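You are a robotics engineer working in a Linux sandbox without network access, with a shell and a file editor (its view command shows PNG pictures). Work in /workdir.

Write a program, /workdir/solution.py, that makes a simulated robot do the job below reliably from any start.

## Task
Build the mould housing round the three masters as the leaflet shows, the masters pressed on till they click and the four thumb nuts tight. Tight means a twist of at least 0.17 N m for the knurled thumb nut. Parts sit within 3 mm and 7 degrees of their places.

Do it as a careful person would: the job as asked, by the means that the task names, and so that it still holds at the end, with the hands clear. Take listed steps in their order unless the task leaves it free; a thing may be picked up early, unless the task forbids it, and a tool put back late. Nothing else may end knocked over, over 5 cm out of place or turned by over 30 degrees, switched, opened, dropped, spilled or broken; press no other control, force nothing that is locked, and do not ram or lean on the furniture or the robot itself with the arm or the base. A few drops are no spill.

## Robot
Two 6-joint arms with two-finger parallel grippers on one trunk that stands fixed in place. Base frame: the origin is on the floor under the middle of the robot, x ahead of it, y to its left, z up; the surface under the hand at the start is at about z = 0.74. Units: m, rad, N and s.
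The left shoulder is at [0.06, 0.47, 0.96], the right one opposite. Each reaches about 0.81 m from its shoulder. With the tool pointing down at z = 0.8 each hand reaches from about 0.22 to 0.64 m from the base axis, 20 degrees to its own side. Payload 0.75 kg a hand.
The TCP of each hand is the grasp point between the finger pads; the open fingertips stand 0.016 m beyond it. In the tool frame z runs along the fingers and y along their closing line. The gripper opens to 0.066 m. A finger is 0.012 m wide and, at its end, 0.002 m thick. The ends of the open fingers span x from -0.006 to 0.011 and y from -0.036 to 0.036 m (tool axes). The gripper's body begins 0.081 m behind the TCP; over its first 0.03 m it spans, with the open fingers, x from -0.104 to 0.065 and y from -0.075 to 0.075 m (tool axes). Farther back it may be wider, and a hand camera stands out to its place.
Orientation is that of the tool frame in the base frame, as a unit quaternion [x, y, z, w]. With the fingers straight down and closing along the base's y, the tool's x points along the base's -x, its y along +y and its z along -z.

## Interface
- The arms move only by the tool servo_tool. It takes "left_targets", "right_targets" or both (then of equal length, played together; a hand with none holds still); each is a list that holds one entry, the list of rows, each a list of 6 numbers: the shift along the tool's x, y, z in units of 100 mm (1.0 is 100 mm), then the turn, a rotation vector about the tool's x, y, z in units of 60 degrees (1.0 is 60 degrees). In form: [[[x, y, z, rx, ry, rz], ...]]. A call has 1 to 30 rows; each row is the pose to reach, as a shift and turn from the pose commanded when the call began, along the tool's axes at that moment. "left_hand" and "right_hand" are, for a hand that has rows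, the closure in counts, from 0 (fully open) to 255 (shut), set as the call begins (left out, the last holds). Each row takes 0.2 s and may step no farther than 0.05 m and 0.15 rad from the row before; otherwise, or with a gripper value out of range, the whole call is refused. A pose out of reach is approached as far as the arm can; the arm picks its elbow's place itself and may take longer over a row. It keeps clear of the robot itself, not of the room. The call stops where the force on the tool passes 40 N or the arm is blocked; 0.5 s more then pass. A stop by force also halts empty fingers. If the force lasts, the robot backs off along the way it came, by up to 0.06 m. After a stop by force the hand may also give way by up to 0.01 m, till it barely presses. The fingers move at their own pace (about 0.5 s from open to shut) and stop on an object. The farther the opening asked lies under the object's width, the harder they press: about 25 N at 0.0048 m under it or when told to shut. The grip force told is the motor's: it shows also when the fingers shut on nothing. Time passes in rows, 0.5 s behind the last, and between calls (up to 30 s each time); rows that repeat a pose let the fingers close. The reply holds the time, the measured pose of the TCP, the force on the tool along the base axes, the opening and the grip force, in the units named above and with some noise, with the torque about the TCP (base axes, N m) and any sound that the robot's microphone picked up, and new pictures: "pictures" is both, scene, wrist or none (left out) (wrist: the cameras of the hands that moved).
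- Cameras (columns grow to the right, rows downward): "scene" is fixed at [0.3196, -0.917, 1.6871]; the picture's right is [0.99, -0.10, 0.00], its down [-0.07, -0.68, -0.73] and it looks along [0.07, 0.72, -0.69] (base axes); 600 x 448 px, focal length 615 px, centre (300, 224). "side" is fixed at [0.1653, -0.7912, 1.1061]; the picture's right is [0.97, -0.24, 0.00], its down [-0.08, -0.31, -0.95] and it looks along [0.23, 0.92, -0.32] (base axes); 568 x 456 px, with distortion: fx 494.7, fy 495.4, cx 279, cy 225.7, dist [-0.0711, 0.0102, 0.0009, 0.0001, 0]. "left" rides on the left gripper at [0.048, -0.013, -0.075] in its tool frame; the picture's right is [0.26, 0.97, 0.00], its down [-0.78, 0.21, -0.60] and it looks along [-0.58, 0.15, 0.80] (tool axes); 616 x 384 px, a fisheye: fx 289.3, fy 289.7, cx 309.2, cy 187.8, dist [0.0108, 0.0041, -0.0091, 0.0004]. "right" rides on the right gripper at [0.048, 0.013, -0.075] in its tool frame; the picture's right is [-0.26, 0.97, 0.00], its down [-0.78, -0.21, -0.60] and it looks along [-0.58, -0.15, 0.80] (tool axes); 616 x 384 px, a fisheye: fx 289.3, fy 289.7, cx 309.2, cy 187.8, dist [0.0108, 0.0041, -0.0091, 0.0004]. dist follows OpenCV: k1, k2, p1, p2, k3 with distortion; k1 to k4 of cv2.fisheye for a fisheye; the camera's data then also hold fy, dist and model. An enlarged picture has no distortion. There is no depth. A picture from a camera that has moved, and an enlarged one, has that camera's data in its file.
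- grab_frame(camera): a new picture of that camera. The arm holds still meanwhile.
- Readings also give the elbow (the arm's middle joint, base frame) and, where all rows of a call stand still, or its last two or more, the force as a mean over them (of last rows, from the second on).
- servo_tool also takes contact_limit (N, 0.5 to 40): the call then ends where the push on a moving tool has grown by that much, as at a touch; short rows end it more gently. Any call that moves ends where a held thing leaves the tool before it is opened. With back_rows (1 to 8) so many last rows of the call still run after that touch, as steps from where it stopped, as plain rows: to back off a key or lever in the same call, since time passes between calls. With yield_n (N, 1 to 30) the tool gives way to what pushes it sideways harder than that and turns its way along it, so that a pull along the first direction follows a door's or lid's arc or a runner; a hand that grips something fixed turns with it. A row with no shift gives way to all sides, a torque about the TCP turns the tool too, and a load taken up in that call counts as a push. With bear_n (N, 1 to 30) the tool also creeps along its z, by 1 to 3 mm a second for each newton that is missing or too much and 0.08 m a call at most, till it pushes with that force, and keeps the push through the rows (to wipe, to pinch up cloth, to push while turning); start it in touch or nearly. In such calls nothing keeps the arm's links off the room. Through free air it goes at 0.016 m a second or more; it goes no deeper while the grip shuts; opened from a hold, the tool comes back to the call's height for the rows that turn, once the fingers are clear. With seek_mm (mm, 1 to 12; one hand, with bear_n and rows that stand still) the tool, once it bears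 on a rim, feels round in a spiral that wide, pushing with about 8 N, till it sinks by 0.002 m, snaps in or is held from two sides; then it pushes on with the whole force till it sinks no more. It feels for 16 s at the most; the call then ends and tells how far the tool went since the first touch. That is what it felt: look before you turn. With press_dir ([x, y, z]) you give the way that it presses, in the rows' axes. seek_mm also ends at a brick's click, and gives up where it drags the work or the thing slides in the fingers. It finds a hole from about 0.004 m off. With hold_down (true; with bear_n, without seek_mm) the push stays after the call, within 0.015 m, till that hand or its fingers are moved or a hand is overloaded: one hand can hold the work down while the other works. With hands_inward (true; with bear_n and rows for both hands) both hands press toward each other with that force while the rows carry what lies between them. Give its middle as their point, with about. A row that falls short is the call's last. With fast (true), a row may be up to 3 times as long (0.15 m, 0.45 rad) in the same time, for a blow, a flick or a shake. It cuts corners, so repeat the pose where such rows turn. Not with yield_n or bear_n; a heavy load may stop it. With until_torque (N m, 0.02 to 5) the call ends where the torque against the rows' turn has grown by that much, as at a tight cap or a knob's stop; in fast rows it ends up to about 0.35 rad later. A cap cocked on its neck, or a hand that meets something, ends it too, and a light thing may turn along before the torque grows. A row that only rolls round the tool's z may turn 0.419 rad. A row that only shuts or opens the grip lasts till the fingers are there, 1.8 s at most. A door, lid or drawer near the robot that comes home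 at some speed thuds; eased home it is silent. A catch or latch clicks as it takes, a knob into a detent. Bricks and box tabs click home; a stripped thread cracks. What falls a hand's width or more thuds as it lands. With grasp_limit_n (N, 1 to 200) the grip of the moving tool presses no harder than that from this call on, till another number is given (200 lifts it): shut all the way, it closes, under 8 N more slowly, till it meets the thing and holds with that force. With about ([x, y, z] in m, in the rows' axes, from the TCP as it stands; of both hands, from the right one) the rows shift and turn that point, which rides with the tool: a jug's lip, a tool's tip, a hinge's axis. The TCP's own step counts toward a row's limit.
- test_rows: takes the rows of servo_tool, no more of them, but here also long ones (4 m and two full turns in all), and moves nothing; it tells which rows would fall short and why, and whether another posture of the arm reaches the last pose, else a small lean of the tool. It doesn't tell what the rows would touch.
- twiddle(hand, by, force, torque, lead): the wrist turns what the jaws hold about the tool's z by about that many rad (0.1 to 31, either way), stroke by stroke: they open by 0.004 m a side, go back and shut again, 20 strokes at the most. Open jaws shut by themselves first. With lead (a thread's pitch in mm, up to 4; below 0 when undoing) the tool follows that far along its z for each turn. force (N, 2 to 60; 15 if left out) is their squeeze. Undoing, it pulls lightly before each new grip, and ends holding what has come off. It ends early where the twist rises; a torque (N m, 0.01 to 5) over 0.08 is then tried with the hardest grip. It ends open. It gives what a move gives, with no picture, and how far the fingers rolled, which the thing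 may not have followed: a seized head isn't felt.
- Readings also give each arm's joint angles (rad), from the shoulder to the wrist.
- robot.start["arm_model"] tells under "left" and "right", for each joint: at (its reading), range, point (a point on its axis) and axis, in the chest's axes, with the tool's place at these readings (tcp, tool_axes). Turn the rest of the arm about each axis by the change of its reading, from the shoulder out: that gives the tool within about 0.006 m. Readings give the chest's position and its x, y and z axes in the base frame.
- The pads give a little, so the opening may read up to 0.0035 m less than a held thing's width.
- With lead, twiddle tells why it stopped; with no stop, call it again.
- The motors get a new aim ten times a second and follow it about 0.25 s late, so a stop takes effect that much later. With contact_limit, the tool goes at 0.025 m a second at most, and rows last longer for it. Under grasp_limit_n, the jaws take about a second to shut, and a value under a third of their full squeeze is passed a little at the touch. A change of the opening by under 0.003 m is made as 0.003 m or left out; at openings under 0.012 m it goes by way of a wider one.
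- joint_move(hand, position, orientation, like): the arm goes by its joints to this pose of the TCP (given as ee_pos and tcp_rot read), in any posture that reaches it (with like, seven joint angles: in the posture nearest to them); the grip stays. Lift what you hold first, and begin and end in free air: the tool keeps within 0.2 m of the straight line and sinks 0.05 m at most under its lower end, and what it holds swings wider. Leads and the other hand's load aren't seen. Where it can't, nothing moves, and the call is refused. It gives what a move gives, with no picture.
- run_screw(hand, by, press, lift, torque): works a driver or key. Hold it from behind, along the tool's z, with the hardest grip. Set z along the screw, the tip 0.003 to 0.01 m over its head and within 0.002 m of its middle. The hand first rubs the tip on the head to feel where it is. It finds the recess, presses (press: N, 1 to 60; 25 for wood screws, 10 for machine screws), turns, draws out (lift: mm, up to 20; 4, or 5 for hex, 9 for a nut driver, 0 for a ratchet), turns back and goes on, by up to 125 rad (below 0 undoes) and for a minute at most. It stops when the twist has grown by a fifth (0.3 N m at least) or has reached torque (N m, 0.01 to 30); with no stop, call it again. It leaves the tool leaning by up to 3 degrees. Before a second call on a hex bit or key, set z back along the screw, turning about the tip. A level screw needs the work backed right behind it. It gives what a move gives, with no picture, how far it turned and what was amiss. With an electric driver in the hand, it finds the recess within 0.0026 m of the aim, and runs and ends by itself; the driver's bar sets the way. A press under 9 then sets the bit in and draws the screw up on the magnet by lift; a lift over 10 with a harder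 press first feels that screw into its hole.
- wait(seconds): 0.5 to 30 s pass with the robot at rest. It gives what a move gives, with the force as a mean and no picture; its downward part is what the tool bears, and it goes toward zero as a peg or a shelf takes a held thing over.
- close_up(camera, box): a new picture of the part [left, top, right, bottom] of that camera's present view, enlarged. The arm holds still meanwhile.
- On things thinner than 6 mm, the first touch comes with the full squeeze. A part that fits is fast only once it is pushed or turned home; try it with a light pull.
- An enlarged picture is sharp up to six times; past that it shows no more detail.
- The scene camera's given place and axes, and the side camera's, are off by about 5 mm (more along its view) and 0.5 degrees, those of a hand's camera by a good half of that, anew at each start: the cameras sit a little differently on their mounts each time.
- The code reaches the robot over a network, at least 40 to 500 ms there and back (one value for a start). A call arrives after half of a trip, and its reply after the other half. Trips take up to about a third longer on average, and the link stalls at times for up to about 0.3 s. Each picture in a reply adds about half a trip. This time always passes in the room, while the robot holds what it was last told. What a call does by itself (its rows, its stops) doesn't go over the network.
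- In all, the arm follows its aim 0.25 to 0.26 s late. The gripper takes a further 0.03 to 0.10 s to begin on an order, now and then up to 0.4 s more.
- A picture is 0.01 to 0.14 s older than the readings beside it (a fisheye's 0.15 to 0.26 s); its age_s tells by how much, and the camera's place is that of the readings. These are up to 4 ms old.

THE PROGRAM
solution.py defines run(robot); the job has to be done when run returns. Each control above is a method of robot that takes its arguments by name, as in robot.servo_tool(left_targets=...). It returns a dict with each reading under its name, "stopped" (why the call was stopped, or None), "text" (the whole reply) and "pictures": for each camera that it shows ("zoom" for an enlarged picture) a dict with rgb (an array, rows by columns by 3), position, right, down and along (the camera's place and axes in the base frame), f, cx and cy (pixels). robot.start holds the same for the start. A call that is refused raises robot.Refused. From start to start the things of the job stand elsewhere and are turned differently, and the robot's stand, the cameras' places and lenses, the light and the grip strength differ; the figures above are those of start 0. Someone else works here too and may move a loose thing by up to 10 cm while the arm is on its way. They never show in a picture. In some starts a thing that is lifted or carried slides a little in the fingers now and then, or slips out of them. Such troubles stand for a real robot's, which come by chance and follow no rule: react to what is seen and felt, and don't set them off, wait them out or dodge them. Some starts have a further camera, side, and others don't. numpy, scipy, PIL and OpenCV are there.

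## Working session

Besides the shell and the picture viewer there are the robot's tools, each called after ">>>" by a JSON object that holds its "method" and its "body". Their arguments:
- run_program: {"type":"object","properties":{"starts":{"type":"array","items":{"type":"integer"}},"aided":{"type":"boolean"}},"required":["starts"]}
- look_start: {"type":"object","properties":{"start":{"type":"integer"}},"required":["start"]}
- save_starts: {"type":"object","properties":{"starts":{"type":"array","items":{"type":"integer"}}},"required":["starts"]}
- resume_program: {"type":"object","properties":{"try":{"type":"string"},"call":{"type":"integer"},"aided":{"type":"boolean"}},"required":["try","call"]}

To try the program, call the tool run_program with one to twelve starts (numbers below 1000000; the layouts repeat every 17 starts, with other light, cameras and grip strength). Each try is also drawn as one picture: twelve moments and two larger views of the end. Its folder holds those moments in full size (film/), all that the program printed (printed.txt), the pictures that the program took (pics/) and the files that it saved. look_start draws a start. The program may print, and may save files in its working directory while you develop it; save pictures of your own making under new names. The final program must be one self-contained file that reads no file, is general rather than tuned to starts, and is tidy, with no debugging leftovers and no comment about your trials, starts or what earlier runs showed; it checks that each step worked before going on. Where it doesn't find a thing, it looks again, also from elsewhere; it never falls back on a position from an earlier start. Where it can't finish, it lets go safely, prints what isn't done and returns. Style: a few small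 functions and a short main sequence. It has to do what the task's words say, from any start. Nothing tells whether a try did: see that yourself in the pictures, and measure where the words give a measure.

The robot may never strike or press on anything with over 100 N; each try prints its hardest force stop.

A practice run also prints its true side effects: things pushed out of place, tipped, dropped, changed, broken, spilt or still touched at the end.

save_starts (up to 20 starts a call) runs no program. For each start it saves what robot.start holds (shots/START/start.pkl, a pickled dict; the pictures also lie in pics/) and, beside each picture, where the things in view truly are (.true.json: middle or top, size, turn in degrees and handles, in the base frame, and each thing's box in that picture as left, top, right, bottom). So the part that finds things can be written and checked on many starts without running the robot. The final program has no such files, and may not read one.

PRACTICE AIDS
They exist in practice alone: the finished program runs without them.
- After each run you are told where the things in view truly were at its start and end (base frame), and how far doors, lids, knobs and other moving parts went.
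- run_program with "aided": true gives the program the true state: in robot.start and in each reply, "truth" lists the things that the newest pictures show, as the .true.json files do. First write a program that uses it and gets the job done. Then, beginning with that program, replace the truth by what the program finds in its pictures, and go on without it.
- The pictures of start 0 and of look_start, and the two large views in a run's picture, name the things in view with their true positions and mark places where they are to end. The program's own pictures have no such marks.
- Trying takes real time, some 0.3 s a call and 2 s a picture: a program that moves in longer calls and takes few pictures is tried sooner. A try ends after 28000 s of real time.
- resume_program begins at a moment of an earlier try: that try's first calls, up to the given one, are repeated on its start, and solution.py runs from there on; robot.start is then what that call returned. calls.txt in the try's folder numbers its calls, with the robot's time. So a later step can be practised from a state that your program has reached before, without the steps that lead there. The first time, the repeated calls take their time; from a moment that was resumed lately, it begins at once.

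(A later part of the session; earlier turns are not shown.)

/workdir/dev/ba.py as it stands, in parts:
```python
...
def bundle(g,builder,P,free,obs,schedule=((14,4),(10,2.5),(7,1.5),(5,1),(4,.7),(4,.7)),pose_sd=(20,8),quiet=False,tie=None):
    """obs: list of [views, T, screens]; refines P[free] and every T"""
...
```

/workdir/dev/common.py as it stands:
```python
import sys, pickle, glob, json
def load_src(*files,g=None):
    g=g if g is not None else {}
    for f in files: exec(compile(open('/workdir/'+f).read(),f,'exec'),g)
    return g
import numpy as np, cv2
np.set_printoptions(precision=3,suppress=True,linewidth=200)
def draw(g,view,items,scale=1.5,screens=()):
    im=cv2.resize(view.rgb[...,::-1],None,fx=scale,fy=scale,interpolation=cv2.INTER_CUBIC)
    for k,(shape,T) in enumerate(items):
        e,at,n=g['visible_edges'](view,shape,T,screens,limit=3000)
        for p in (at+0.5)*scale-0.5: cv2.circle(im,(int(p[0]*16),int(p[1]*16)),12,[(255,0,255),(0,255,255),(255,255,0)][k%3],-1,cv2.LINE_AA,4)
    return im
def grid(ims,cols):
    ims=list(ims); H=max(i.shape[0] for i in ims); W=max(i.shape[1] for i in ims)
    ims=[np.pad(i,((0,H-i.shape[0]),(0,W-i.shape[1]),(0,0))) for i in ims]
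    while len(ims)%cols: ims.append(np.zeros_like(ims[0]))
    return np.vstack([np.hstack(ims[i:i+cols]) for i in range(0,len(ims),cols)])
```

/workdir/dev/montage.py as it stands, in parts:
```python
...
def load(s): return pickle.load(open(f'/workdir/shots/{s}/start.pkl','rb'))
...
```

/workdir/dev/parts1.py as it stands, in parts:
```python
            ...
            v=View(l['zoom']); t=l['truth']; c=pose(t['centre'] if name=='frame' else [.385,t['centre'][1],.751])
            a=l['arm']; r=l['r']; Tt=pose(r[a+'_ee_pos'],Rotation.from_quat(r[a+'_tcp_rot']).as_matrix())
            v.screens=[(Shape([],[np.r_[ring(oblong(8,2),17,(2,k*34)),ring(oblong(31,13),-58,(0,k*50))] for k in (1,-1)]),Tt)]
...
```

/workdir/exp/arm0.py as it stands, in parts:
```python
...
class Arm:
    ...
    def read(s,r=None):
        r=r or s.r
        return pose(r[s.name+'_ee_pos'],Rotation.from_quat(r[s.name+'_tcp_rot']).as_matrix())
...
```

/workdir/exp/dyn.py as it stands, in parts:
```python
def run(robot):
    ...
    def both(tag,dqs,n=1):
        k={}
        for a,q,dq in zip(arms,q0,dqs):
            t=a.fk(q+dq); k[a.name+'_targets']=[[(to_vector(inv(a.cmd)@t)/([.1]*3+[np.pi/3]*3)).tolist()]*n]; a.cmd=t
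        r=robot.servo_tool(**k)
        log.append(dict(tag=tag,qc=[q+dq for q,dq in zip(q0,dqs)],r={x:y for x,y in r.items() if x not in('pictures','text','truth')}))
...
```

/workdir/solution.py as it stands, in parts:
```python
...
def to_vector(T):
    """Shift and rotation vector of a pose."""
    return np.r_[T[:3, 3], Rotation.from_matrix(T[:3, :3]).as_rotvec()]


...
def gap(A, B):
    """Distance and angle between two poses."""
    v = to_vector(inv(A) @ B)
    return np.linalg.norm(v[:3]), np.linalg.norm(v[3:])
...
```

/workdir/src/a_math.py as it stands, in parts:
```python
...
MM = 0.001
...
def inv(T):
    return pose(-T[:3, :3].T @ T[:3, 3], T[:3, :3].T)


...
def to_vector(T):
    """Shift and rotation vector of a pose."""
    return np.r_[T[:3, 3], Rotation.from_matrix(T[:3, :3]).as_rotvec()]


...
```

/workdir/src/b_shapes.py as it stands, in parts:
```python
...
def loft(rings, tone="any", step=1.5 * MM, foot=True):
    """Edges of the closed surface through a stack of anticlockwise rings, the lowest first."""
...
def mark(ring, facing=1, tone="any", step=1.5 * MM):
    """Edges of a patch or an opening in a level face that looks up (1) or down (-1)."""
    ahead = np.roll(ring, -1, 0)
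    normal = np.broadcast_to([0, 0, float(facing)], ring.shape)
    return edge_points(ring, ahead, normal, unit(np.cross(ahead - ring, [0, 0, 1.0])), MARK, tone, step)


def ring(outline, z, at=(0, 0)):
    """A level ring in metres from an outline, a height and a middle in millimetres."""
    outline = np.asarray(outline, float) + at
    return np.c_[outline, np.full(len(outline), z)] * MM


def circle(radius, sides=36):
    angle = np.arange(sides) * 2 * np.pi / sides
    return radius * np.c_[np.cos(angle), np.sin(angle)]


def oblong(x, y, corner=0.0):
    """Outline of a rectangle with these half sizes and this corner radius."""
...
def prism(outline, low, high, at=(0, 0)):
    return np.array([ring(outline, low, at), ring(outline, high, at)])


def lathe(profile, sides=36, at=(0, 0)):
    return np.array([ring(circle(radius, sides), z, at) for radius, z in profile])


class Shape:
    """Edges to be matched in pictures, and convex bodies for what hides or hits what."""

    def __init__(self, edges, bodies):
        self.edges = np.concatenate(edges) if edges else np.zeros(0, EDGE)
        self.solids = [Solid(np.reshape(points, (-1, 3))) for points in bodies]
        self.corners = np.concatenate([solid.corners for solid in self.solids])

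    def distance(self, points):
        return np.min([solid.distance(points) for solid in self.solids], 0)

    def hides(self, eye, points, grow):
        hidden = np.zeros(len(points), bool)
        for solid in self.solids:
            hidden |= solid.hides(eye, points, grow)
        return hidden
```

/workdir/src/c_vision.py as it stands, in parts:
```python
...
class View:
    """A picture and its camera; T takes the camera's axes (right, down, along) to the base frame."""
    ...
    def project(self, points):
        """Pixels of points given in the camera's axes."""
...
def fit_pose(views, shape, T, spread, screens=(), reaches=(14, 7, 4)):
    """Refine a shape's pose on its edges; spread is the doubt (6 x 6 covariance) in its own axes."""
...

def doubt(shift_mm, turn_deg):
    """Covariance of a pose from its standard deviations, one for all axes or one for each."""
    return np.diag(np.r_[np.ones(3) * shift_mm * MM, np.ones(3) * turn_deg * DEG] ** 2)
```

View /workdir/out/a.png

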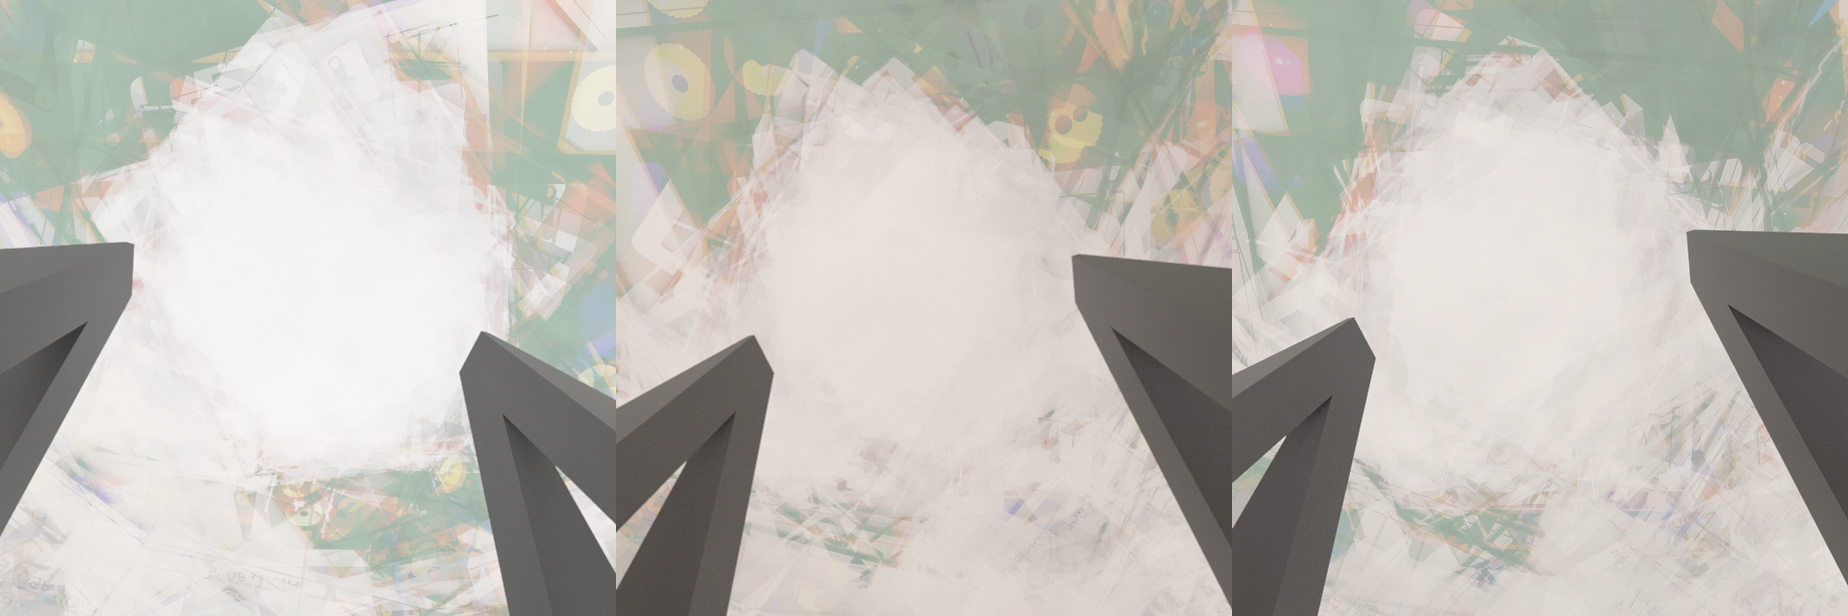

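```bash
cd /workdir; cat > dev/fing1.py <<'E'
from ba import *
load_src('src/a_math.py','src/b_shapes.py','src/c_vision.py',g=globals())
out=pickle.load(open('/workdir/out/fing.pkl','rb'))
def fingers(p,w=33):
    E=[];B=[]
    for s in (1,-1):
        R=[]
        for k,z in ((1,-25),(0,p['zt'])):
            a,b,c,d=[p[n+str(k)] for n in 'abcd']
            o=np.array([[b,w+d],[a,w+d],[a,w+c],[b,w+c]])
            if s<0: o=(o*[1,-1])[::-1]
            R.append(ring(o,z))
        e=loft(R,'black',1.5*MM,foot=False); E.append(e); B.append(R)
    return Shape(E,B)
P=dict(zt=16,a0=-3.5,b0=8.5,c0=0,d0=1.5,a1=-18,b1=19,c1=3.5,d1=19)
obs=[]
for k,(z,M,C) in out.items():
    v=View(z); v.T=C; obs.append([[v],np.eye(4)])
P,sup=bundle(globals(),fingers,P,list(P),obs,schedule=((30,8),(24,6),(14,4),(10,2.5),(7,1.5),(5,1),(4,.7),(4,.7)),pose_sd=(.03,.005))
print(np.round(sup,2))
for o in obs: print(to_vector(o[1])*1000)
cv2.imwrite('/workdir/out/a.png',grid([draw(globals(),o[0][0],[(fingers(P),o[1])],1) for o in obs[:3]],3))
for k,(z,M,C) in out.items():
    v=View(z); v.T=M; f=fit_pose([v],fingers(P),np.eye(4),doubt(3,.2),reaches=(40,24,14,7,4)); print(k,round(f.support,2),to_vector(inv(f.T)@M@inv(C))*1000)
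E
cd dev; python3 fing1.py
```

```text
0.398 {'zt': 17.23, 'a0': -2.26, 'b0': 8.19, 'c0': 0.19, 'd0': 0.52, 'a1': -19.16, 'b1': 21.16, 'c1': 5.05, 'd1': 3.09}
0.14 {'zt': 16.15, 'a0': -1.09, 'b0': 10.42, 'c0': -0.41, 'd0': -0.88, 'a1': -18.4, 'b1': 20.25, 'c1': 11.36, 'd1': 3.14}
0.081 {'zt': 16.33, 'a0': -0.91, 'b0': 10.02, 'c0': 0.52, 'd0': -1.09, 'a1': -17.01, 'b1': 18.06, 'c1': 17.4, 'd1': 3.13}
0.122 {'zt': 16.58, 'a0': -1.79, 'b0': 9.53, 'c0': 0.5, 'd0': -0.59, 'a1': -15.81, 'b1': 17.09, 'c1': 19.85, 'd1': 2.95}
0.14 {'zt': 16.89, 'a0': -1.39, 'b0': 8.9, 'c0': 1.72, 'd0': -0.73, 'a1': -16.35, 'b1': 17.4, 'c1': 18.87, 'd1': 3.37}
0.158 {'zt': 16.8, 'a0': -1.4, 'b0': 8.88, 'c0': 1.53, 'd0': -0.76, 'a1': -16.2, 'b1': 17.14, 'c1': 19.73, 'd1': 3.41}
0.149 {'zt': 16.77, 'a0': -1.36, 'b0': 8.87, 'c0': 1.51, 'd0': -0.78, 'a1': -16.34, 'b1': 16.69, 'c1': 20.97, 'd1': 3.5}
0.155 {'zt': 16.76, 'a0': -1.19, 'b0': 8.84, 'c0': 1.66, 'd0': -0.87, 'a1': -16.17, 'b1': 17.12, 'c1': 19.51, 'd1': 3.39}
[0.12 0.04 0.09 0.11 0.07 0.23 0.41 0.17]
[-0.012  0.024 -0.079 -0.118 -0.025  0.159]
[ 0.15  -0.06   0.291  0.101 -0.035 -0.242]
[ 0.011  0.022  0.115 -0.056  0.017  0.206]
[ 0.077  0.053  0.198  0.041 -0.028 -0.064]
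[-0.139 -0.123  0.02  -0.041  0.042  0.15 ]
[ 0.155 -0.169 -0.208  0.278 -0.042 -0.295]
[-0.105 -0.032 -0.282 -0.118  0.02   0.194]
[-0.136  0.015 -0.055  0.164  0.034 -0.395]
(0, 'left') 0.14 [ 0.11  -0.263 -0.338 -0.818  0.381  0.573]
(0, 'right') 0.07 [ 0.203  0.002 -1.886  3.885  2.278  1.5  ]
(2, 'left') 0.12 [ 0.34  -1.005 -5.4   -2.093 -1.851 -1.303]
(2, 'right') 0.13 [ 0.103 -0.04  -0.379 -1.302  2.062 -0.248]
(10, 'left') 0.08 [ 0.217 -0.055 -0.062 -1.533 -2.807 -0.137]
(10, 'right') 0.35 [-0.295  0.144  0.529  2.947  1.81   1.665]
(5, 'left') 0.35 [ 0.131  0.001 -0.033 -0.35  -3.227 -0.266]
(5, 'right') 0.15 [ 0.141 -0.049  0.015 -3.147  0.599  0.657]
```

View /workdir/out/a.png

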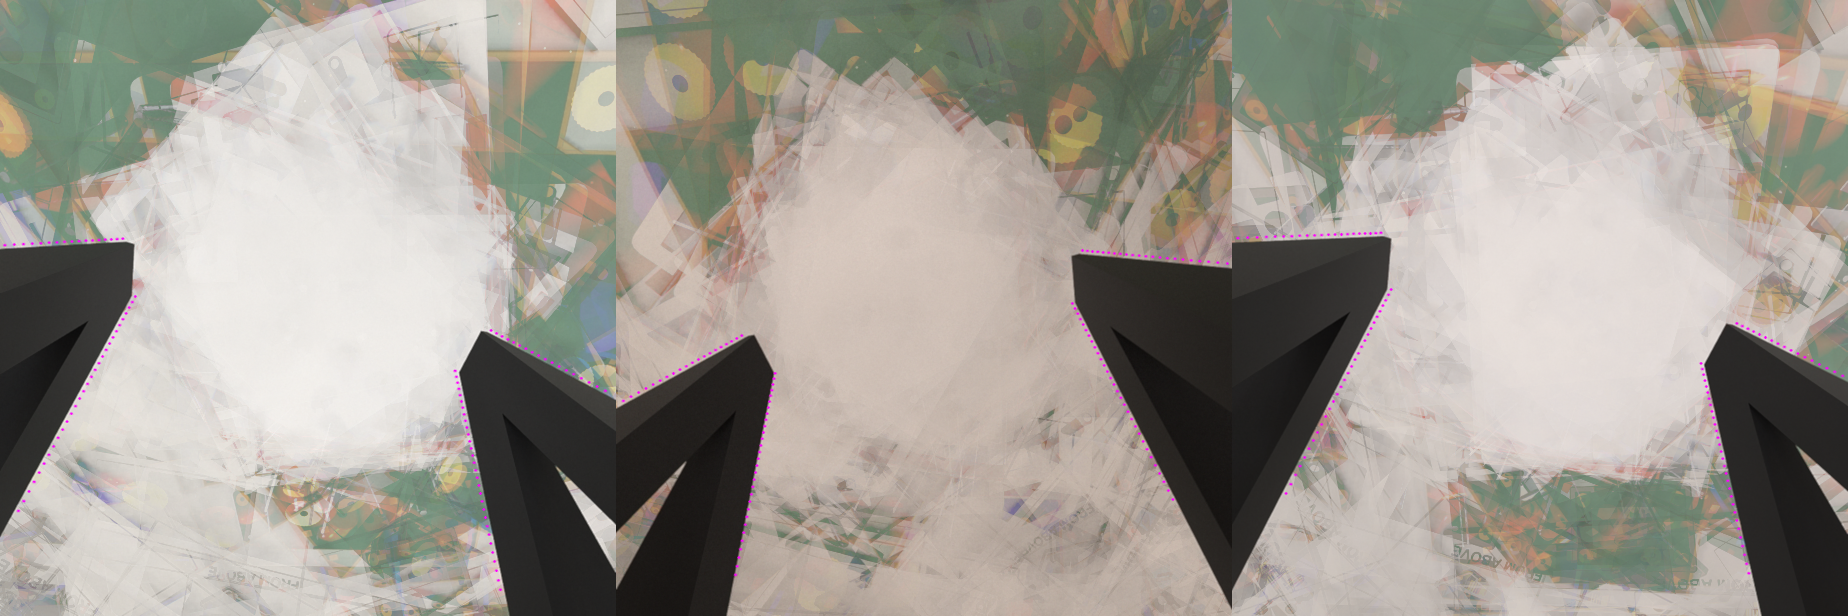

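```bash
cd /workdir/dev; python3 - <<'E'
import re
s=open('fing1.py').read()
s=s.replace("P=dict(zt=16,a0=-3.5,b0=8.5,c0=0,d0=1.5,a1=-18,b1=19,c1=3.5,d1=19)","P=dict(zt=16,a0=-1.5,b0=9,c0=0.3,d0=1.6,a1=-18,b1=22,c1=3.7,d1=18)")
s=s.replace("P,list(P),obs","P,['zt','a0','b0','c0','a1','b1'],obs").replace("pose_sd=(.03,.005)","pose_sd=(.01,.005)")
s=s.replace("E.append(e)","E.append(e[(e['face']*e['other']).sum(1)<2])")
open('fing1.py','w').write(s)
E
python3 fing1.py
```

```text
0.279 {'zt': 18.45, 'a0': -3.07, 'b0': 7.06, 'c0': 0.72, 'a1': -16.37, 'b1': 21.75}
0.331 {'zt': 17.76, 'a0': -2.72, 'b0': 7.42, 'c0': 0.51, 'a1': -16.22, 'b1': 21.76}
0.398 {'zt': 17.18, 'a0': -2.29, 'b0': 7.76, 'c0': 0.3, 'a1': -15.99, 'b1': 21.83}
0.453 {'zt': 16.62, 'a0': -1.87, 'b0': 8.19, 'c0': 0.08, 'a1': -15.89, 'b1': 21.83}
0.481 {'zt': 16.22, 'a0': -1.61, 'b0': 8.51, 'c0': -0.09, 'a1': -15.85, 'b1': 21.81}
0.49 {'zt': 15.97, 'a0': -1.46, 'b0': 8.69, 'c0': -0.18, 'a1': -15.85, 'b1': 21.83}
0.496 {'zt': 15.75, 'a0': -1.39, 'b0': 8.83, 'c0': -0.24, 'a1': -15.85, 'b1': 21.82}
0.501 {'zt': 15.75, 'a0': -1.4, 'b0': 8.87, 'c0': -0.24, 'a1': -15.85, 'b1': 21.8}
[0.58 0.38 0.56 0.46 0.42 0.48 0.54 0.57]
[ 0.087  0.043 -0.024 -0.419 -0.103  0.499]
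[ 0.028  0.05   0.068  0.534 -0.124 -0.976]
[-0.073 -0.019 -0.056 -0.321  0.139  0.581]
[ 0.12   0.017  0.085  0.393 -0.141 -0.683]
[-0.157 -0.004 -0.115 -0.24   0.177  0.421]
[ 0.201 -0.106  0.056  0.753 -0.252 -0.69 ]
[-0.062  0.046  0.02  -0.369  0.112  0.746]
[-0.143 -0.041 -0.044  0.367  0.191 -0.659]
(0, 'left') 0.65 [-0.182 -0.121  0.483 -0.927  0.309 -4.874]
(0, 'right') 0.57 [-0.019  0.093 -1.326  2.268  6.612  5.891]
(2, 'left') 0.62 [-0.057  0.046  0.378 -2.17  -3.116 -1.944]
(2, 'right') 0.61 [-0.029  0.072 -0.663  0.054  1.984  3.595]
(10, 'left') 0.63 [-0.072 -0.019  1.073 -1.952 -2.563 -3.937]
(10, 'right') 0.55 [-0.181  0.209  0.223  0.928  0.942  2.723]
(5, 'left') 0.63 [ 0.129 -0.104 -0.502 -1.191 -3.51  -2.747]
(5, 'right') 0.58 [ 0.231  0.03   0.08  -1.875 -0.47   1.315]
```

View /workdir/out/a.png

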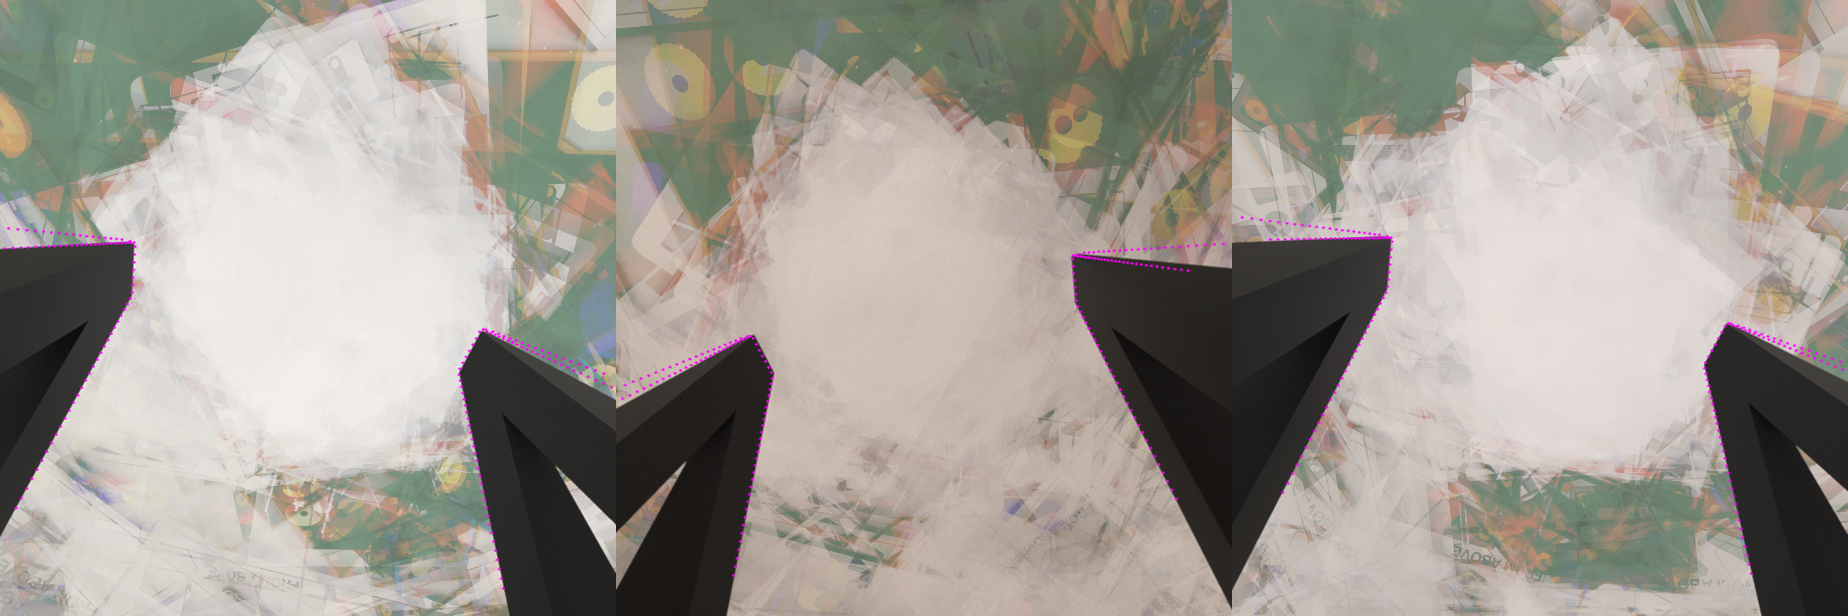

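```bash
cd /workdir/dev; python3 - <<'E'
s=open('fing1.py').read()
s=s.replace("o=np.array([[b,w+d],","o=np.array([[p['e'+str(k)],w+d],")
s=s.replace("P=dict(zt=16,a0=-1.5,b0=9,c0=0.3,d0=1.6,a1=-18,b1=22,c1=3.7,d1=18)","P=dict(zt=15.75,a0=-1.4,b0=8.9,e0=8.9,c0=-.24,d0=1.3,a1=-15.85,b1=18,e1=18.5,c1=3.7,d1=18)")
s=s.replace("['zt','a0','b0','c0','a1','b1']","['zt','a0','b0','c0','a1','b1','e1','d0','c1']").replace("schedule=((30,8),(24,6),(14,4),(10,2.5),(7,1.5),(5,1),(4,.7),(4,.7))","schedule=((10,2.5),(7,1.5),(5,1),(4,1),(4,1),(4,.7),(4,.7),(4,.7))").replace("pose_sd=(.01,.005)","pose_sd=(.03,.002)")
s=s.replace("        for k,z in","        p['e0']=p['b0']\n        for k,z in")
open('fing1.py','w').write(s)
E
python3 fing1.py
```

```text
0.599 {'zt': 16.12, 'a0': -1.56, 'b0': 8.76, 'c0': -0.14, 'a1': -16.05, 'b1': 16.51, 'e1': 17.17, 'd0': 0.57, 'c1': 3.78}
0.67 {'zt': 15.76, 'a0': -1.33, 'b0': 8.63, 'c0': -0.28, 'a1': -15.98, 'b1': 16.56, 'e1': 17.16, 'd0': 1.44, 'c1': 3.76}
0.685 {'zt': 15.67, 'a0': -1.29, 'b0': 8.64, 'c0': -0.31, 'a1': -15.85, 'b1': 16.57, 'e1': 17.15, 'd0': 1.55, 'c1': 3.7}
0.695 {'zt': 15.63, 'a0': -1.26, 'b0': 8.66, 'c0': -0.33, 'a1': -15.79, 'b1': 16.59, 'e1': 17.14, 'd0': 1.52, 'c1': 3.67}
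0.703 {'zt': 15.56, 'a0': -1.23, 'b0': 8.69, 'c0': -0.35, 'a1': -15.74, 'b1': 16.6, 'e1': 17.14, 'd0': 1.5, 'c1': 3.64}
0.714 {'zt': 15.47, 'a0': -1.19, 'b0': 8.71, 'c0': -0.38, 'a1': -15.57, 'b1': 16.59, 'e1': 17.14, 'd0': 1.53, 'c1': 3.55}
0.723 {'zt': 15.44, 'a0': -1.17, 'b0': 8.72, 'c0': -0.39, 'a1': -15.53, 'b1': 16.6, 'e1': 17.14, 'd0': 1.51, 'c1': 3.53}
0.728 {'zt': 15.39, 'a0': -1.14, 'b0': 8.74, 'c0': -0.41, 'a1': -15.48, 'b1': 16.61, 'e1': 17.13, 'd0': 1.49, 'c1': 3.51}
[0.74 0.7  0.77 0.74 0.67 0.74 0.75 0.71]
[ 0.076 -0.02  -0.292 -0.022 -0.004  0.027]
[-0.024  0.109  0.416 -0.008  0.003 -0.011]
[ 0.027 -0.14  -0.142 -0.01  -0.006  0.008]
[ 0.022  0.086  0.233  0.02   0.001 -0.042]
[-0.057 -0.083 -0.487 -0.007 -0.002  0.007]
[ 0.206 -0.084  0.007  0.034  0.    -0.046]
[-0.099 -0.038  0.274 -0.013  0.002  0.041]
[-0.152  0.079  0.03   0.033  0.003 -0.073]
(0, 'left') 0.77 [-0.139  0.003  0.508  0.049  0.418 -1.309]
(0, 'right') 0.76 [ 0.133 -0.084 -0.856  2.521  1.119  0.519]
(2, 'left') 0.78 [-0.065  0.152  0.293 -0.907 -1.048 -0.18 ]
(2, 'right') 0.76 [ 0.033 -0.063 -0.482 -1.681  2.144  0.839]
(10, 'left') 0.75 [-0.071  0.085  1.013 -1.375 -0.589 -0.795]
(10, 'right') 0.54 [-2.822 -2.542  6.223  2.21  -0.076  0.039]
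(5, 'left') 0.79 [ 0.145 -0.008 -0.52  -0.275 -1.845 -1.291]
(5, 'right') 0.78 [ 0.16  -0.02  -0.083 -2.262  0.38   1.974]
```

```bash
cd /workdir
cp -r src src_old; cat > src/a_math.py <<'E'
import itertools

import cv2
import numpy as np
from scipy.spatial import ConvexHull
from scipy.spatial.transform import Rotation

MM = 0.001
DEG = np.pi / 180
UP = np.array([0.0, 0.0, 1.0])


class Trouble(Exception):
    """A step did not work out."""


# ---------------------------------------------------------------- rigid motions

def unit(v):
    v = np.asarray(v, float)
    return v / np.maximum(np.linalg.norm(v, axis=-1, keepdims=True), 1e-12)


def pose(p=(0, 0, 0), R=np.eye(3)):
    """The 4 x 4 matrix of a place and a rotation; stacks of either give a stack."""
    p = np.asarray(p, float)
    T = np.zeros(np.broadcast_shapes(p.shape[:-1], R.shape[:-2]) + (4, 4))
    T[..., :3, :3], T[..., :3, 3], T[..., 3, 3] = R, p, 1
    return T


def shift(x=0.0, y=0.0, z=0.0):
    return pose(np.stack(np.broadcast_arrays(x, y, z), -1))


def turn(vector):
    vector = np.asarray(vector, float)
    return pose(R=Rotation.from_rotvec(vector.reshape(-1, 3)).as_matrix().reshape(vector.shape + (3,)))


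def rot_x(a):
    return turn(np.multiply.outer(a, (1, 0, 0)))


def rot_y(a):
    return turn(np.multiply.outer(a, (0, 1, 0)))


def rot_z(a):
    return turn(np.multiply.outer(a, (0, 0, 1)))


def inv(T):
    R = np.swapaxes(T[..., :3, :3], -1, -2)
    return pose(-(R @ T[..., :3, 3:])[..., 0], R)


def apply(T, points):
    points = np.asarray(points, float)
    if points.ndim == 1:
        return T[..., :3, :3] @ points + T[..., :3, 3]
    return points @ np.swapaxes(T[..., :3, :3], -1, -2) + T[..., None, :3, 3]


def about(point, T):
    """The motion T, made about a point instead of the origin."""
    return pose(point) @ T @ pose(-np.asarray(point))


def to_vector(T):
    """Shift and rotation vector of a pose."""
    turns = Rotation.from_matrix(T[..., :3, :3].reshape(-1, 3, 3)).as_rotvec()
    return np.concatenate([T[..., :3, 3], turns.reshape(T.shape[:-2] + (3,))], -1)


def from_vector(v):
    return pose(v[..., :3], turn(v[..., 3:])[..., :3, :3])


def between(A, B, shares):
    """Poses at these shares of the straight way from A to B."""
    return A @ from_vector(np.multiply.outer(shares, to_vector(inv(A) @ B)))


def gap(A, B):
    """Distance and angle between two poses."""
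    v = to_vector(inv(A) @ B)
    return np.linalg.norm(v[..., :3], axis=-1), np.linalg.norm(v[..., 3:], axis=-1)


def swing(a, b):
    """The shortest turn that takes direction a to direction b."""
    return turn(unit(np.cross(a, b)) * np.arctan2(np.linalg.norm(np.cross(a, b)), np.dot(a, b)))


def wrap(a, period=2 * np.pi):
    return (a + period / 2) % period - period / 2


def doubt(shift_mm, turn_deg):
    """Covariance of a pose from its standard deviations, one for all axes or one for each."""
    return np.diag(np.r_[np.ones(3) * shift_mm * MM, np.ones(3) * turn_deg * DEG] ** 2)
E
python3 - <<'E'
s=open('/workdir/src/c_vision.py').read()
s=s[:s.index('\n\ndef doubt')]
open('/workdir/src/c_vision.py','w').write(s)
E
cat > src/b2_kit.py <<'E'


# ---------------------------------------------------------------- the kit, in millimetres

STUDS = np.array([[-45, 75], [-45, -75], [45, 75], [45, -75]])
STUD_TOP, POCKET_DEPTH, BOARD_DEPTH, TABLE_DEPTH = 57.3, 3, 11, 22
PEG_PITCH, PEG_TOP = 40, 6.2


def plate_shape():
    edges = [mark(ring(oblong(67.5, 97.5, 5), 0), 1, "white", 3 * MM),
             mark(ring(oblong(3.25, 54.75), 0, (-62.5, 0)), 1, "red", 3 * MM)]
    bodies = [prism(oblong(67.5, 97.5), -BOARD_DEPTH, 0)]
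    for at in STUDS:
        edges.append(mark(ring(oblong(12.88, 12.88), 0, at), 1, "any", 3 * MM))
        stud = [(2.5, 0), (2.5, STUD_TOP - 1.5), (1.3, STUD_TOP)]
        edges.append(loft(lathe(stud, 20, at), step=3 * MM, foot=False))
        bodies.append(lathe(stud[:2], 8, at))
    for y in (-PEG_PITCH, 0, PEG_PITCH):
        peg = [(3, 0), (3, PEG_TOP - 1), (2, PEG_TOP)]
        edges.append(loft(lathe(peg, 20, (0, y))))
        bodies.append(lathe(peg[:2], 8, (0, y)))
    return Shape(edges, bodies)


def master_shape(tone, *pieces):
    """A master from pieces, each a profile and its number of sides, with the hole in its foot."""
    hole = mark(ring(circle(3.5, 24), pieces[0][0][0][1]), -1)
    return Shape([loft(lathe(profile, sides), tone) for profile, sides in pieces] + [hole],
                 [lathe(profile, min(sides, 18)) for profile, sides in pieces])


def post_shape():
    side = np.array([[12, -2.92], [6, -2.92], [6, 2.92], [12, 2.92], [12, 11.6], [11.6, 12]])
    outline = np.concatenate([side @ np.linalg.matrix_power([[0, 1], [-1, 0]], k) for k in range(4)])
    bores = [mark(ring(circle(3.5, 24), 24 * end), end) for end in (1, -1)]
    corners = [prism(oblong(4.54, 4.54), -24, 24, at) for at in oblong(7.46, 7.46)]
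    return Shape([loft(prism(outline, -24, 24))] + bores, [prism(oblong(6, 6), -24, 24)] + corners)


def wall_shape(half_length):
    slab = prism(oblong(2, half_length), -22, 22)
    return Shape([loft(slab, "blue")], [slab])


def frame_shape():
    edges = [loft(prism(oblong(57, 87, 4), -3, 3), "any", 3 * MM)]
    for face in (1, -1):
        edges.append(mark(ring(oblong(33.2, 63.2, 2.5), 3 * face), face, "any", 3 * MM))
        edges += [mark(ring(circle(3.9, 24), 3 * face, at), face) for at in STUDS]
    bars = [prism(oblong(12, 87), -3, 3, (x, 0)) for x in (45, -45)]
    return Shape(edges, bars + [prism(oblong(57, 12), -3, 3, (0, y)) for y in (75, -75)])


def nut_shape():
    disc, collar = lathe([(12.3, -2.5), (12.3, 6.5)]), lathe([(6, -6.5), (6, -2.5)])
    bores = [mark(ring(circle(2.73, 24), 6.5 * end), end) for end in (1, -1)]
    return Shape([loft(disc, "brass"), loft(collar, "brass")] + bores, [disc[:, ::2], collar[:, ::3]])


def finger_rings(half_opening, side):
    """Cross-sections of a finger in the tool's axes, from its root to its tip."""
    sections = [(-76, -22, 22, 5, 29), (-58, -30, 30, 6, 29), (-25, -15.6, 17, 3.55, 18), (15.5, -1.2, 8.7, -0.35, 1.5)]
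    rings = []
    for z, left, right, inner, outer in sections:
        outline = np.array([[right, outer], [left, outer], [left, inner], [right, inner]]) + (0, half_opening)
        rings.append(ring((outline * (1, side))[::side], z))
    return np.array(rings)


def block(x, y, z):
    return np.array(list(itertools.product(x, y, z))) * MM


@functools.cache
def hand_shape(half_opening):
    """Fingers, rail, both camera housings and the wrist."""
    fingers = [finger_rings(half_opening, side) for side in (1, -1)]
    rail = np.r_[block((-23, 23), (-77, 77), (-73, -112)), block((-40, 30), (-30, 30), (-85, -112))]
    cube = np.r_[block((20, 66), (-26, 26), (-86,)), block((52,), (-26, 26), (-98, -73))]
    box = np.r_[block((-122, -40), (-23, 23), (-125, -141)), block((-106,), (-23, 23), (-93,)), block((-40,), (-23, 23), (-110,))]
    bodies = [rings[k:k + 2] for rings in fingers for k in (2, 1, 0)]
    return Shape([loft(rings[2:], "black", foot=False) for rings in fingers],
                 bodies + [rail, cube, box, block((-40, 40), (-40, 40), (-110, -240))])


PLATE = plate_shape()
E
sed -i 's/^import itertools/import functools\nimport itertools/' src/a_math.py
cat > src/d_arm.py <<'E'


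# ---------------------------------------------------------------- arms

UPPER_ARM, ELBOW_OFFSET, FOREARM, HAND = 0.3, 0.05955, 0.3, 0.19975
JOINT_LOW = np.array([-2.9, -1.7, 0.33, -2.7, 0.2, -2.95])
JOINT_HIGH = np.array([2.9, 1.2, 3.0, 2.7, 2.12, 2.95])
OPENING = 66 * MM


def forward(shoulder, q):
    """Tool pose at these six joint angles."""
    q = np.moveaxis(q, -1, 0)
    elbow = pose(shoulder) @ rot_z(q[0]) @ rot_y(q[1]) @ shift(ELBOW_OFFSET, 0, UPPER_ARM)
    wrist = elbow @ rot_y(q[2]) @ rot_z(q[3]) @ shift(z=FOREARM)
    return wrist @ rot_y(q[4]) @ rot_z(q[5]) @ shift(z=HAND)


def backward(shoulder, T):
    """Joint angles for a tool pose, with the elbow up."""
    x, y, z = np.moveaxis(T[..., :3, 3] - HAND * T[..., :3, 2] - shoulder, -1, 0)
    upper, slant = np.hypot(ELBOW_OFFSET, UPPER_ARM), np.arctan2(ELBOW_OFFSET, UPPER_ARM)
    bend = np.arccos(np.clip((x * x + y * y + z * z - upper ** 2 - FOREARM ** 2) / (2 * upper * FOREARM), -1, 1))
    waist = np.arctan2(y, x)
    lift = np.arctan2(np.hypot(x, y), z) - np.arctan2(FOREARM * np.sin(bend), upper + FOREARM * np.cos(bend)) - slant
    R = inv(rot_z(waist) @ rot_y(lift + bend + slant)) @ T
    return np.stack([waist, lift, bend + slant, np.arctan2(R[..., 1, 2], R[..., 0, 2]),
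                     np.arccos(np.clip(R[..., 2, 2], -1, 1)), np.arctan2(R[..., 2, 1], -R[..., 2, 0])], -1)


def hand_down(p, roll=0.0, lean=0.0, heading=0.0):
    """The tool pointing down, its camera toward the robot; then rolled, and leaned toward a heading."""
    return pose(p) @ rot_z(heading) @ rot_y(-lean) @ rot_z(roll - heading) @ rot_y(np.pi)


class Arm:
    """One arm. All poses are true ones: the readings and commands are corrected by the joints' offsets."""

    def __init__(self, robot, name):
        self.robot, self.name, self.reply = robot, name, robot.start
        self.side = 1 if name == "left" else -1
        self.shoulder = np.array([0.06, 0.47 * self.side, 0.96])
        self.offsets = np.zeros(6)
        self.aim = self.reading()
        self.lens = View(robot.start["pictures"][name])
        self.mount = inv(self.aim) @ self.lens.T
        self.eye = self.mount

    def reading(self):
        turned = Rotation.from_quat(self.reply[self.name + "_tcp_rot"]).as_matrix()
        return pose(self.reply[self.name + "_ee_pos"], turned)

    def corrected(self, T, sign=1):
        return forward(self.shoulder, backward(self.shoulder, T) + sign * self.offsets)

    @property
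    def tool(self):
        return self.corrected(self.reading())

    @property
    def target(self):
        return self.corrected(self.aim)

    @property
    def width(self):
        return self.reply[self.name + "_width"]

    @property
    def shape(self):
        return hand_shape(round(self.width / 2 / MM))

    def slack(self, T):
        """How far the joints stay from their limits at these poses; below zero is out of reach."""
        q = backward(self.shoulder, T)
        return np.minimum(q - JOINT_LOW, JOINT_HIGH - q).min(-1)

    def play(self, poses, opening=None, **options):
        """Command a run of poses, one for each row."""
        if opening is not None:
            options[self.name + "_hand"] = int(round(255 * np.clip(1 - opening / OPENING, 0, 1)))
        aims = self.corrected(np.reshape(poses, (-1, 4, 4)), -1)
        for part in np.array_split(aims, (len(aims) + 29) // 30):
            rows = to_vector(inv(self.aim) @ part) / np.repeat([0.1, np.pi / 3], 3)
            self.reply = self.robot.servo_tool(**{self.name + "_targets": [rows.tolist()]}, **options)
            if self.reply["stopped"]:
                self.aim = self.reading()
                return False
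            self.aim = part[-1]
        return True

    def way(self, start, end, step=0.04, angle=0.13):
        """Poses along the even motion of all joints from one pose to another."""
        q = backward(self.shoulder, np.array([start, end]))
        count = 1
        while True:
            poses = forward(self.shoulder, np.linspace(q[0], q[1], count + 1))
            steps, angles = gap(poses[:-1], poses[1:])
            excess = max(steps.max() / step, angles.max() / angle)
            if excess <= 1:
                return poses[1:]
            count = int(np.ceil(count * excess))

    def view(self, picture):
        """A picture from this hand's camera, with the camera's true place and the fingers in front of it."""
        view = View(picture)
        view.read = view.T @ inv(self.mount)
        tool = self.corrected(view.read)
        view.T, view.screens = tool @ self.eye, [(self.shape, tool)]
        return view

    def look(self, points=None, margin=12):
        """A picture, enlarged round the points if some are given."""
        if points is None:
            return self.view(self.robot.grab_frame(camera=self.name)["pictures"][self.name])
        pixels = np.clip(self.lens.project(apply(inv(self.tool @ self.eye), points)), 0, self.lens.size)
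        half = np.clip(np.ptp(pixels, axis=0).max() / 2 + margin, 55, 170)
        middle = np.clip((pixels.min(0) + pixels.max(0)) / 2, half, self.lens.size - half)
        box = [int(edge) for edge in np.r_[middle - half, middle + half]]
        return self.view(self.robot.close_up(camera=self.name, box=box)["pictures"]["zoom"])
E
python3 - <<'E'
import sys; sys.path.insert(0,'/workdir/dev')
from common import *
load_src('src/a_math.py','src/b_shapes.py','src/b2_kit.py','src/c_vision.py','src/d_arm.py',g=globals())
for s in range(17):
    class R: start=pickle.load(open(f'/workdir/shots/{s}/start.pkl','rb'))
    for n in ('left','right'):
        a=Arm(R,n); q=backward(a.shoulder,a.tool)
        print(s,n,a.tool[:3,3],q,(np.abs(q)-np.abs(np.array(R.start[n+'_joint angles'])[[0,1,3,4,5,6]])).round(3),to_vector(a.mount)[:3]*1000,a.lens.size,a.lens.focal.round())
E
```

```text
0 left [0.283 0.059 1.079] [-1.074  0.435  0.895  0.001  1.834 -1.068] [ 0.001  0.     0.    -0.001 -0.     0.002] [ 48.774 -12.783 -75.283] [616 384] [289. 290.]
0 right [ 0.261 -0.125  1.079] [ 1.044  0.153  1.313 -0.     1.696  1.038] [ 0.    -0.001  0.001  0.     0.     0.   ] [ 47.559  13.05  -73.972] [616 384] [289. 290.]
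1 left [0.329 0.131 1.004] [-0.901  0.274  1.395 -0.001  1.494 -0.893] [ 0.    -0.     0.    -0.001 -0.    -0.001] [ 48.751 -13.175 -75.442] [616 384] [289. 290.]
1 right [ 0.374 -0.184  1.002] [ 0.739  0.247  1.438 -0.001  1.479  0.735] [ 0.001 -0.001  0.002  0.001 -0.001  0.002] [ 49.016  14.119 -73.158] [616 384] [289. 290.]
2 left [0.374 0.252 1.032] [-0.609  0.092  1.55   0.001  1.519 -0.607] [ 0.    -0.001  0.     0.001 -0.001  0.001] [ 48.277 -12.793 -74.895] [616 384] [289. 290.]
2 right [ 0.348 -0.045  0.994] [0.975 0.605 0.897 0.    1.664 0.965] [ 0.001  0.001 -0.002 -0.002  0.001 -0.   ] [ 47.613  12.186 -74.094] [616 384] [289. 290.]
3 left [0.262 0.124 1.08 ] [-1.043  0.159  1.302  0.     1.701 -1.041] [ 0.001 -0.     0.002 -0.002 -0.002  0.003] [ 48.029 -12.337 -75.357] [616 384] [289. 290.]
3 right [ 0.33  -0.124  0.991] [0.908 0.302 1.395 0.001 1.466 0.902] [ 0.    -0.    -0.001 -0.001 -0.     0.   ] [ 47.563  11.897 -73.838] [616 384] [289. 290.]
4 left [0.278 0.08  1.071] [-1.061  0.334  1.079  0.001  1.751 -1.055] [ 0.     0.001 -0.001 -0.001 -0.    -0.001] [ 47.978 -12.078 -75.277] [616 384] [289. 290.]
4 right [ 0.363 -0.206  1.034] [0.716 0.157 1.457 0.001 1.547 0.712] [ 0.    -0.002  0.001 -0.001 -0.003  0.   ] [ 47.234  12.099 -73.703] [616 384] [289. 290.]
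5 left [0.323 0.146 1.039] [-0.89   0.212  1.365 -0.001  1.586 -0.888] [-0.     0.001  0.     0.001 -0.001  0.001] [ 48.129 -12.389 -75.141] [616 384] [289. 290.]
5 right [ 0.385 -0.159  0.96 ] [0.763 0.354 1.421 0.001 1.388 0.757] [ 0.    -0.     0.     0.001 -0.001 -0.   ] [ 48.01   12.247 -73.817] [616 384] [289. 290.]
6 left [0.426 0.257 0.988] [-0.527  0.249  1.485 -0.001  1.43  -0.525] [ 0.    -0.001  0.     0.001 -0.001 -0.   ] [ 48.09  -12.437 -75.381] [616 384] [289. 290.]
6 right [ 0.337 -0.102  1.033] [0.924 0.375 1.145 0.    1.644 0.918] [-0.001 -0.002  0.002 -0.002 -0.002  0.   ] [ 47.559  12.251 -73.771] [616 384] [289. 290.]
7 left [0.378 0.177 0.994] [-0.744  0.278  1.422 -0.001  1.463 -0.742] [-0.001 -0.     0.     0.001 -0.001  0.   ] [ 48.282 -12.438 -75.218] [616 384] [289. 290.]
7 right [ 0.328 -0.13   0.998] [0.903 0.278 1.409 0.001 1.476 0.897] [ 0.001 -0.001  0.001 -0.001 -0.001 -0.   ] [ 47.561  12.297 -73.845] [616 384] [289. 290.]
8 left [0.359 0.215 1.055] [-0.706  0.128  1.426 -0.001  1.611 -0.704] [ 0.001  0.001 -0.    -0.001 -0.     0.001] [ 48.63  -12.641 -75.02 ] [616 384] [289. 290.]
8 right [ 0.264 -0.119  1.084] [ 1.046  0.181  1.258 -0.003  1.724  1.042] [ 0.001 -0.001  0.001  0.001 -0.     0.   ] [ 47.24   12.605 -74.089] [616 384] [289. 290.]
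9 left [0.361 0.211 1.044] [-0.71   0.143  1.443 -0.001  1.576 -0.708] [-0.    -0.     0.001  0.001 -0.002 -0.001] [ 47.679 -13.089 -75.109] [616 384] [289. 290.]
9 right [ 0.33  -0.125  0.996] [0.907 0.296 1.387 0.001 1.479 0.901] [-0.001 -0.001 -0.001 -0.001 -0.001 -0.   ] [ 48.362  12.102 -73.83 ] [616 384] [289. 290.]
10 left [0.358 0.215 1.013] [-0.708  0.134  1.559  0.     1.469 -0.706] [-0.001  0.     0.     0.    -0.001  0.001] [ 48.084 -13.335 -75.434] [616 384] [289. 290.]
10 right [ 0.341 -0.086  1.016] [0.938 0.435 1.107 0.001 1.623 0.93 ] [ 0.001 -0.     0.    -0.001 -0.    -0.   ] [ 49.028  13.353 -73.969] [616 384] [289. 290.]
11 left [0.317 0.158 1.063] [-0.882  0.168  1.345 -0.001  1.65  -0.878] [ 0.001  0.    -0.001  0.001  0.001 -0.   ] [ 48.597 -13.29  -74.947] [616 384] [289. 290.]
11 right [ 0.335 -0.108  0.986] [0.92  0.358 1.329 0.001 1.476 0.916] [-0.    -0.     0.001 -0.001 -0.001  0.001] [ 48.084  13.402 -74.056] [616 384] [289. 290.]
12 left [0.348 0.233 1.072] [-0.689  0.059  1.459  0.001  1.644 -0.687] [ 0.     0.    -0.002  0.001 -0.     0.001] [ 48.279 -12.341 -75.016] [616 384] [289. 290.]
12 right [ 0.34  -0.088  1.016] [0.936 0.427 1.118 0.002 1.62  0.931] [ 0.001 -0.001  0.001 -0.001  0.     0.002] [ 48.013  11.849 -73.963] [616 384] [289. 290.]
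13 left [0.372 0.192 1.024] [-0.728  0.217  1.409 -0.     1.536 -0.726] [-0.002 -0.001  0.001  0.    -0.002  0.   ] [ 48.584 -13.336 -75.426] [616 384] [289. 290.]
13 right [ 0.32 -0.15  1.04] [ 0.888  0.196  1.386 -0.001  1.582  0.882] [-0.     0.001  0.     0.001  0.001  0.001] [ 48.252  13.653 -73.886] [616 384] [289. 290.]
14 left [0.315 0.161 1.039] [-0.88   0.154  1.445 -0.002  1.562 -0.877] [-0.    -0.001  0.    -0.    -0.    -0.001] [ 48.829 -12.742 -75.109] [616 384] [289. 290.]
14 right [ 0.338 -0.1    1.04 ] [ 0.927  0.388  1.1   -0.001  1.676  0.923] [-0.     0.001 -0.     0.001 -0.    -0.   ] [ 47.332  13.059 -73.682] [616 384] [289. 290.]
15 left [0.272 0.1   1.072] [-1.05   0.253  1.196  0.001  1.715 -1.048] [ 0.001  0.    -0.001 -0.001  0.001  0.001] [ 48.124 -12.396 -74.884] [616 384] [289. 290.]
15 right [ 0.307 -0.176  1.07 ] [0.872 0.098 1.417 0.    1.647 0.87 ] [ 0.001 -0.001 -0.     0.    -0.001  0.001] [ 47.913  12.008 -73.937] [616 384] [289. 290.]
16 left [0.393 0.276 1.018] [-0.526  0.107  1.577 -0.002  1.477 -0.526] [ 0.001 -0.001  0.001  0.    -0.001  0.001] [ 47.765 -12.093 -75.452] [616 384] [289. 290.]
16 right [ 0.271 -0.1    1.074] [1.052 0.252 1.19  0.001 1.721 1.044] [ 0.001  0.001 -0.002 -0.001  0.002  0.002] [ 47.482  11.559 -73.051] [616 384] [289. 290.]
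```

```bash
cd /workdir/dev; python3 - <<'E'
from common import *
load_src('src/a_math.py','src/b_shapes.py','src/b2_kit.py','src/c_vision.py','src/d_arm.py',g=globals())
for s in (0,2,5,10):
    st,log=pickle.load(open(f'/workdir/runs/005_start{s}/log.pkl','rb'))
    class R: start=st
    for n in ('left','right'):
        a=Arm(R,n); M=[];D=[];Q=[]
        for l in log:
            if l['arm']!=n: continue
            a.reply=l['r']; c=View(l['r']['pictures'][n]).T
            M.append(to_vector(inv(a.reading())@c)*1000); D.append(to_vector(inv(c)@View(l['zoom']).T)*1000)
            Q.append(np.r_[apply(c,apply(inv(from_vector(np.array([48.2,-12.7*a.side,-74.6,*M[0][3:]])/1000)),[0,0,0]))-a.reading()[:3,3]]*1000)
        M=np.array(M); print(s,n,M.mean(0),M.std(0),'zoom-vs-frame',np.std(D,0),'start',to_vector(a.mount)*1000-M.mean(0))
print(log[0]['zoom']['position'],log[0]['zoom']['right'],st['pictures']['left']['position'],st['pictures']['left']['right'], log[0]['r']['left_ee_pos'])
E
```

```text
0 left [  48.287  -12.814  -75.23  -543.749 -418.579 1264.933] [0.3   0.253 0.161 1.338 1.112 0.867] zoom-vs-frame [0.041 0.035 0.037 0.065 0.086 0.065] start [ 0.487  0.031 -0.053  2.79   0.362 -0.987]
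0 right [  48.02    12.599  -73.58  -447.972 -582.555 1759.964] [0.331 0.414 0.134 0.851 1.172 0.942] zoom-vs-frame [0.04  0.048 0.053 0.079 0.066 0.063] start [-0.46   0.451 -0.392  1.253 -0.688  0.695]
2 left [  48.167  -12.776  -75.081 -543.919 -418.419 1263.847] [0.252 0.252 0.17  0.737 0.823 0.685] zoom-vs-frame [0.067 0.044 0.062 0.088 0.109 0.114] start [ 0.11  -0.017  0.186 -0.196 -0.176  0.403]
2 right [  48.125   12.713  -74.128 -448.319 -582.28  1759.099] [0.595 0.486 0.205 0.876 1.002 0.766] zoom-vs-frame [0.062 0.073 0.057 0.104 0.108 0.099] start [-0.512 -0.528  0.034 -0.868  0.04   1.418]
5 left [  48.254  -12.751  -75.026 -543.921 -418.871 1264.71 ] [0.29  0.319 0.198 0.963 1.227 0.782] zoom-vs-frame [0.064 0.062 0.073 0.118 0.158 0.132] start [-0.124  0.362 -0.115 -1.297 -1.199  0.088]
5 right [  48.268   12.612  -74.278 -448.465 -582.65  1758.915] [0.605 0.492 0.174 1.694 1.143 0.757] zoom-vs-frame [0.057 0.07  0.068 0.098 0.103 0.087] start [-0.258 -0.364  0.46  -0.825 -1.749  0.693]
10 left [  48.297  -12.793  -74.987 -544.071 -418.772 1263.481] [0.431 0.552 0.182 1.235 0.984 0.752] zoom-vs-frame [0.097 0.479 0.223 1.506 0.698 0.122] start [-0.214 -0.542 -0.447  0.545 -0.56  -0.253]
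10 right [  48.203   12.733  -74.132 -448.09  -582.376 1758.397] [0.759 0.684 0.319 0.712 1.178 0.665] zoom-vs-frame [0.047 0.043 0.06  0.08  0.07  0.073] start [ 0.825  0.62   0.163  0.028 -0.815  0.971]
[0.588 0.263 0.965] [ 0.446 -0.724  0.527] [0.311 0.201 1.089] [-0.255  0.967  0.017] [0.5739, 0.2059, 0.8967]
```

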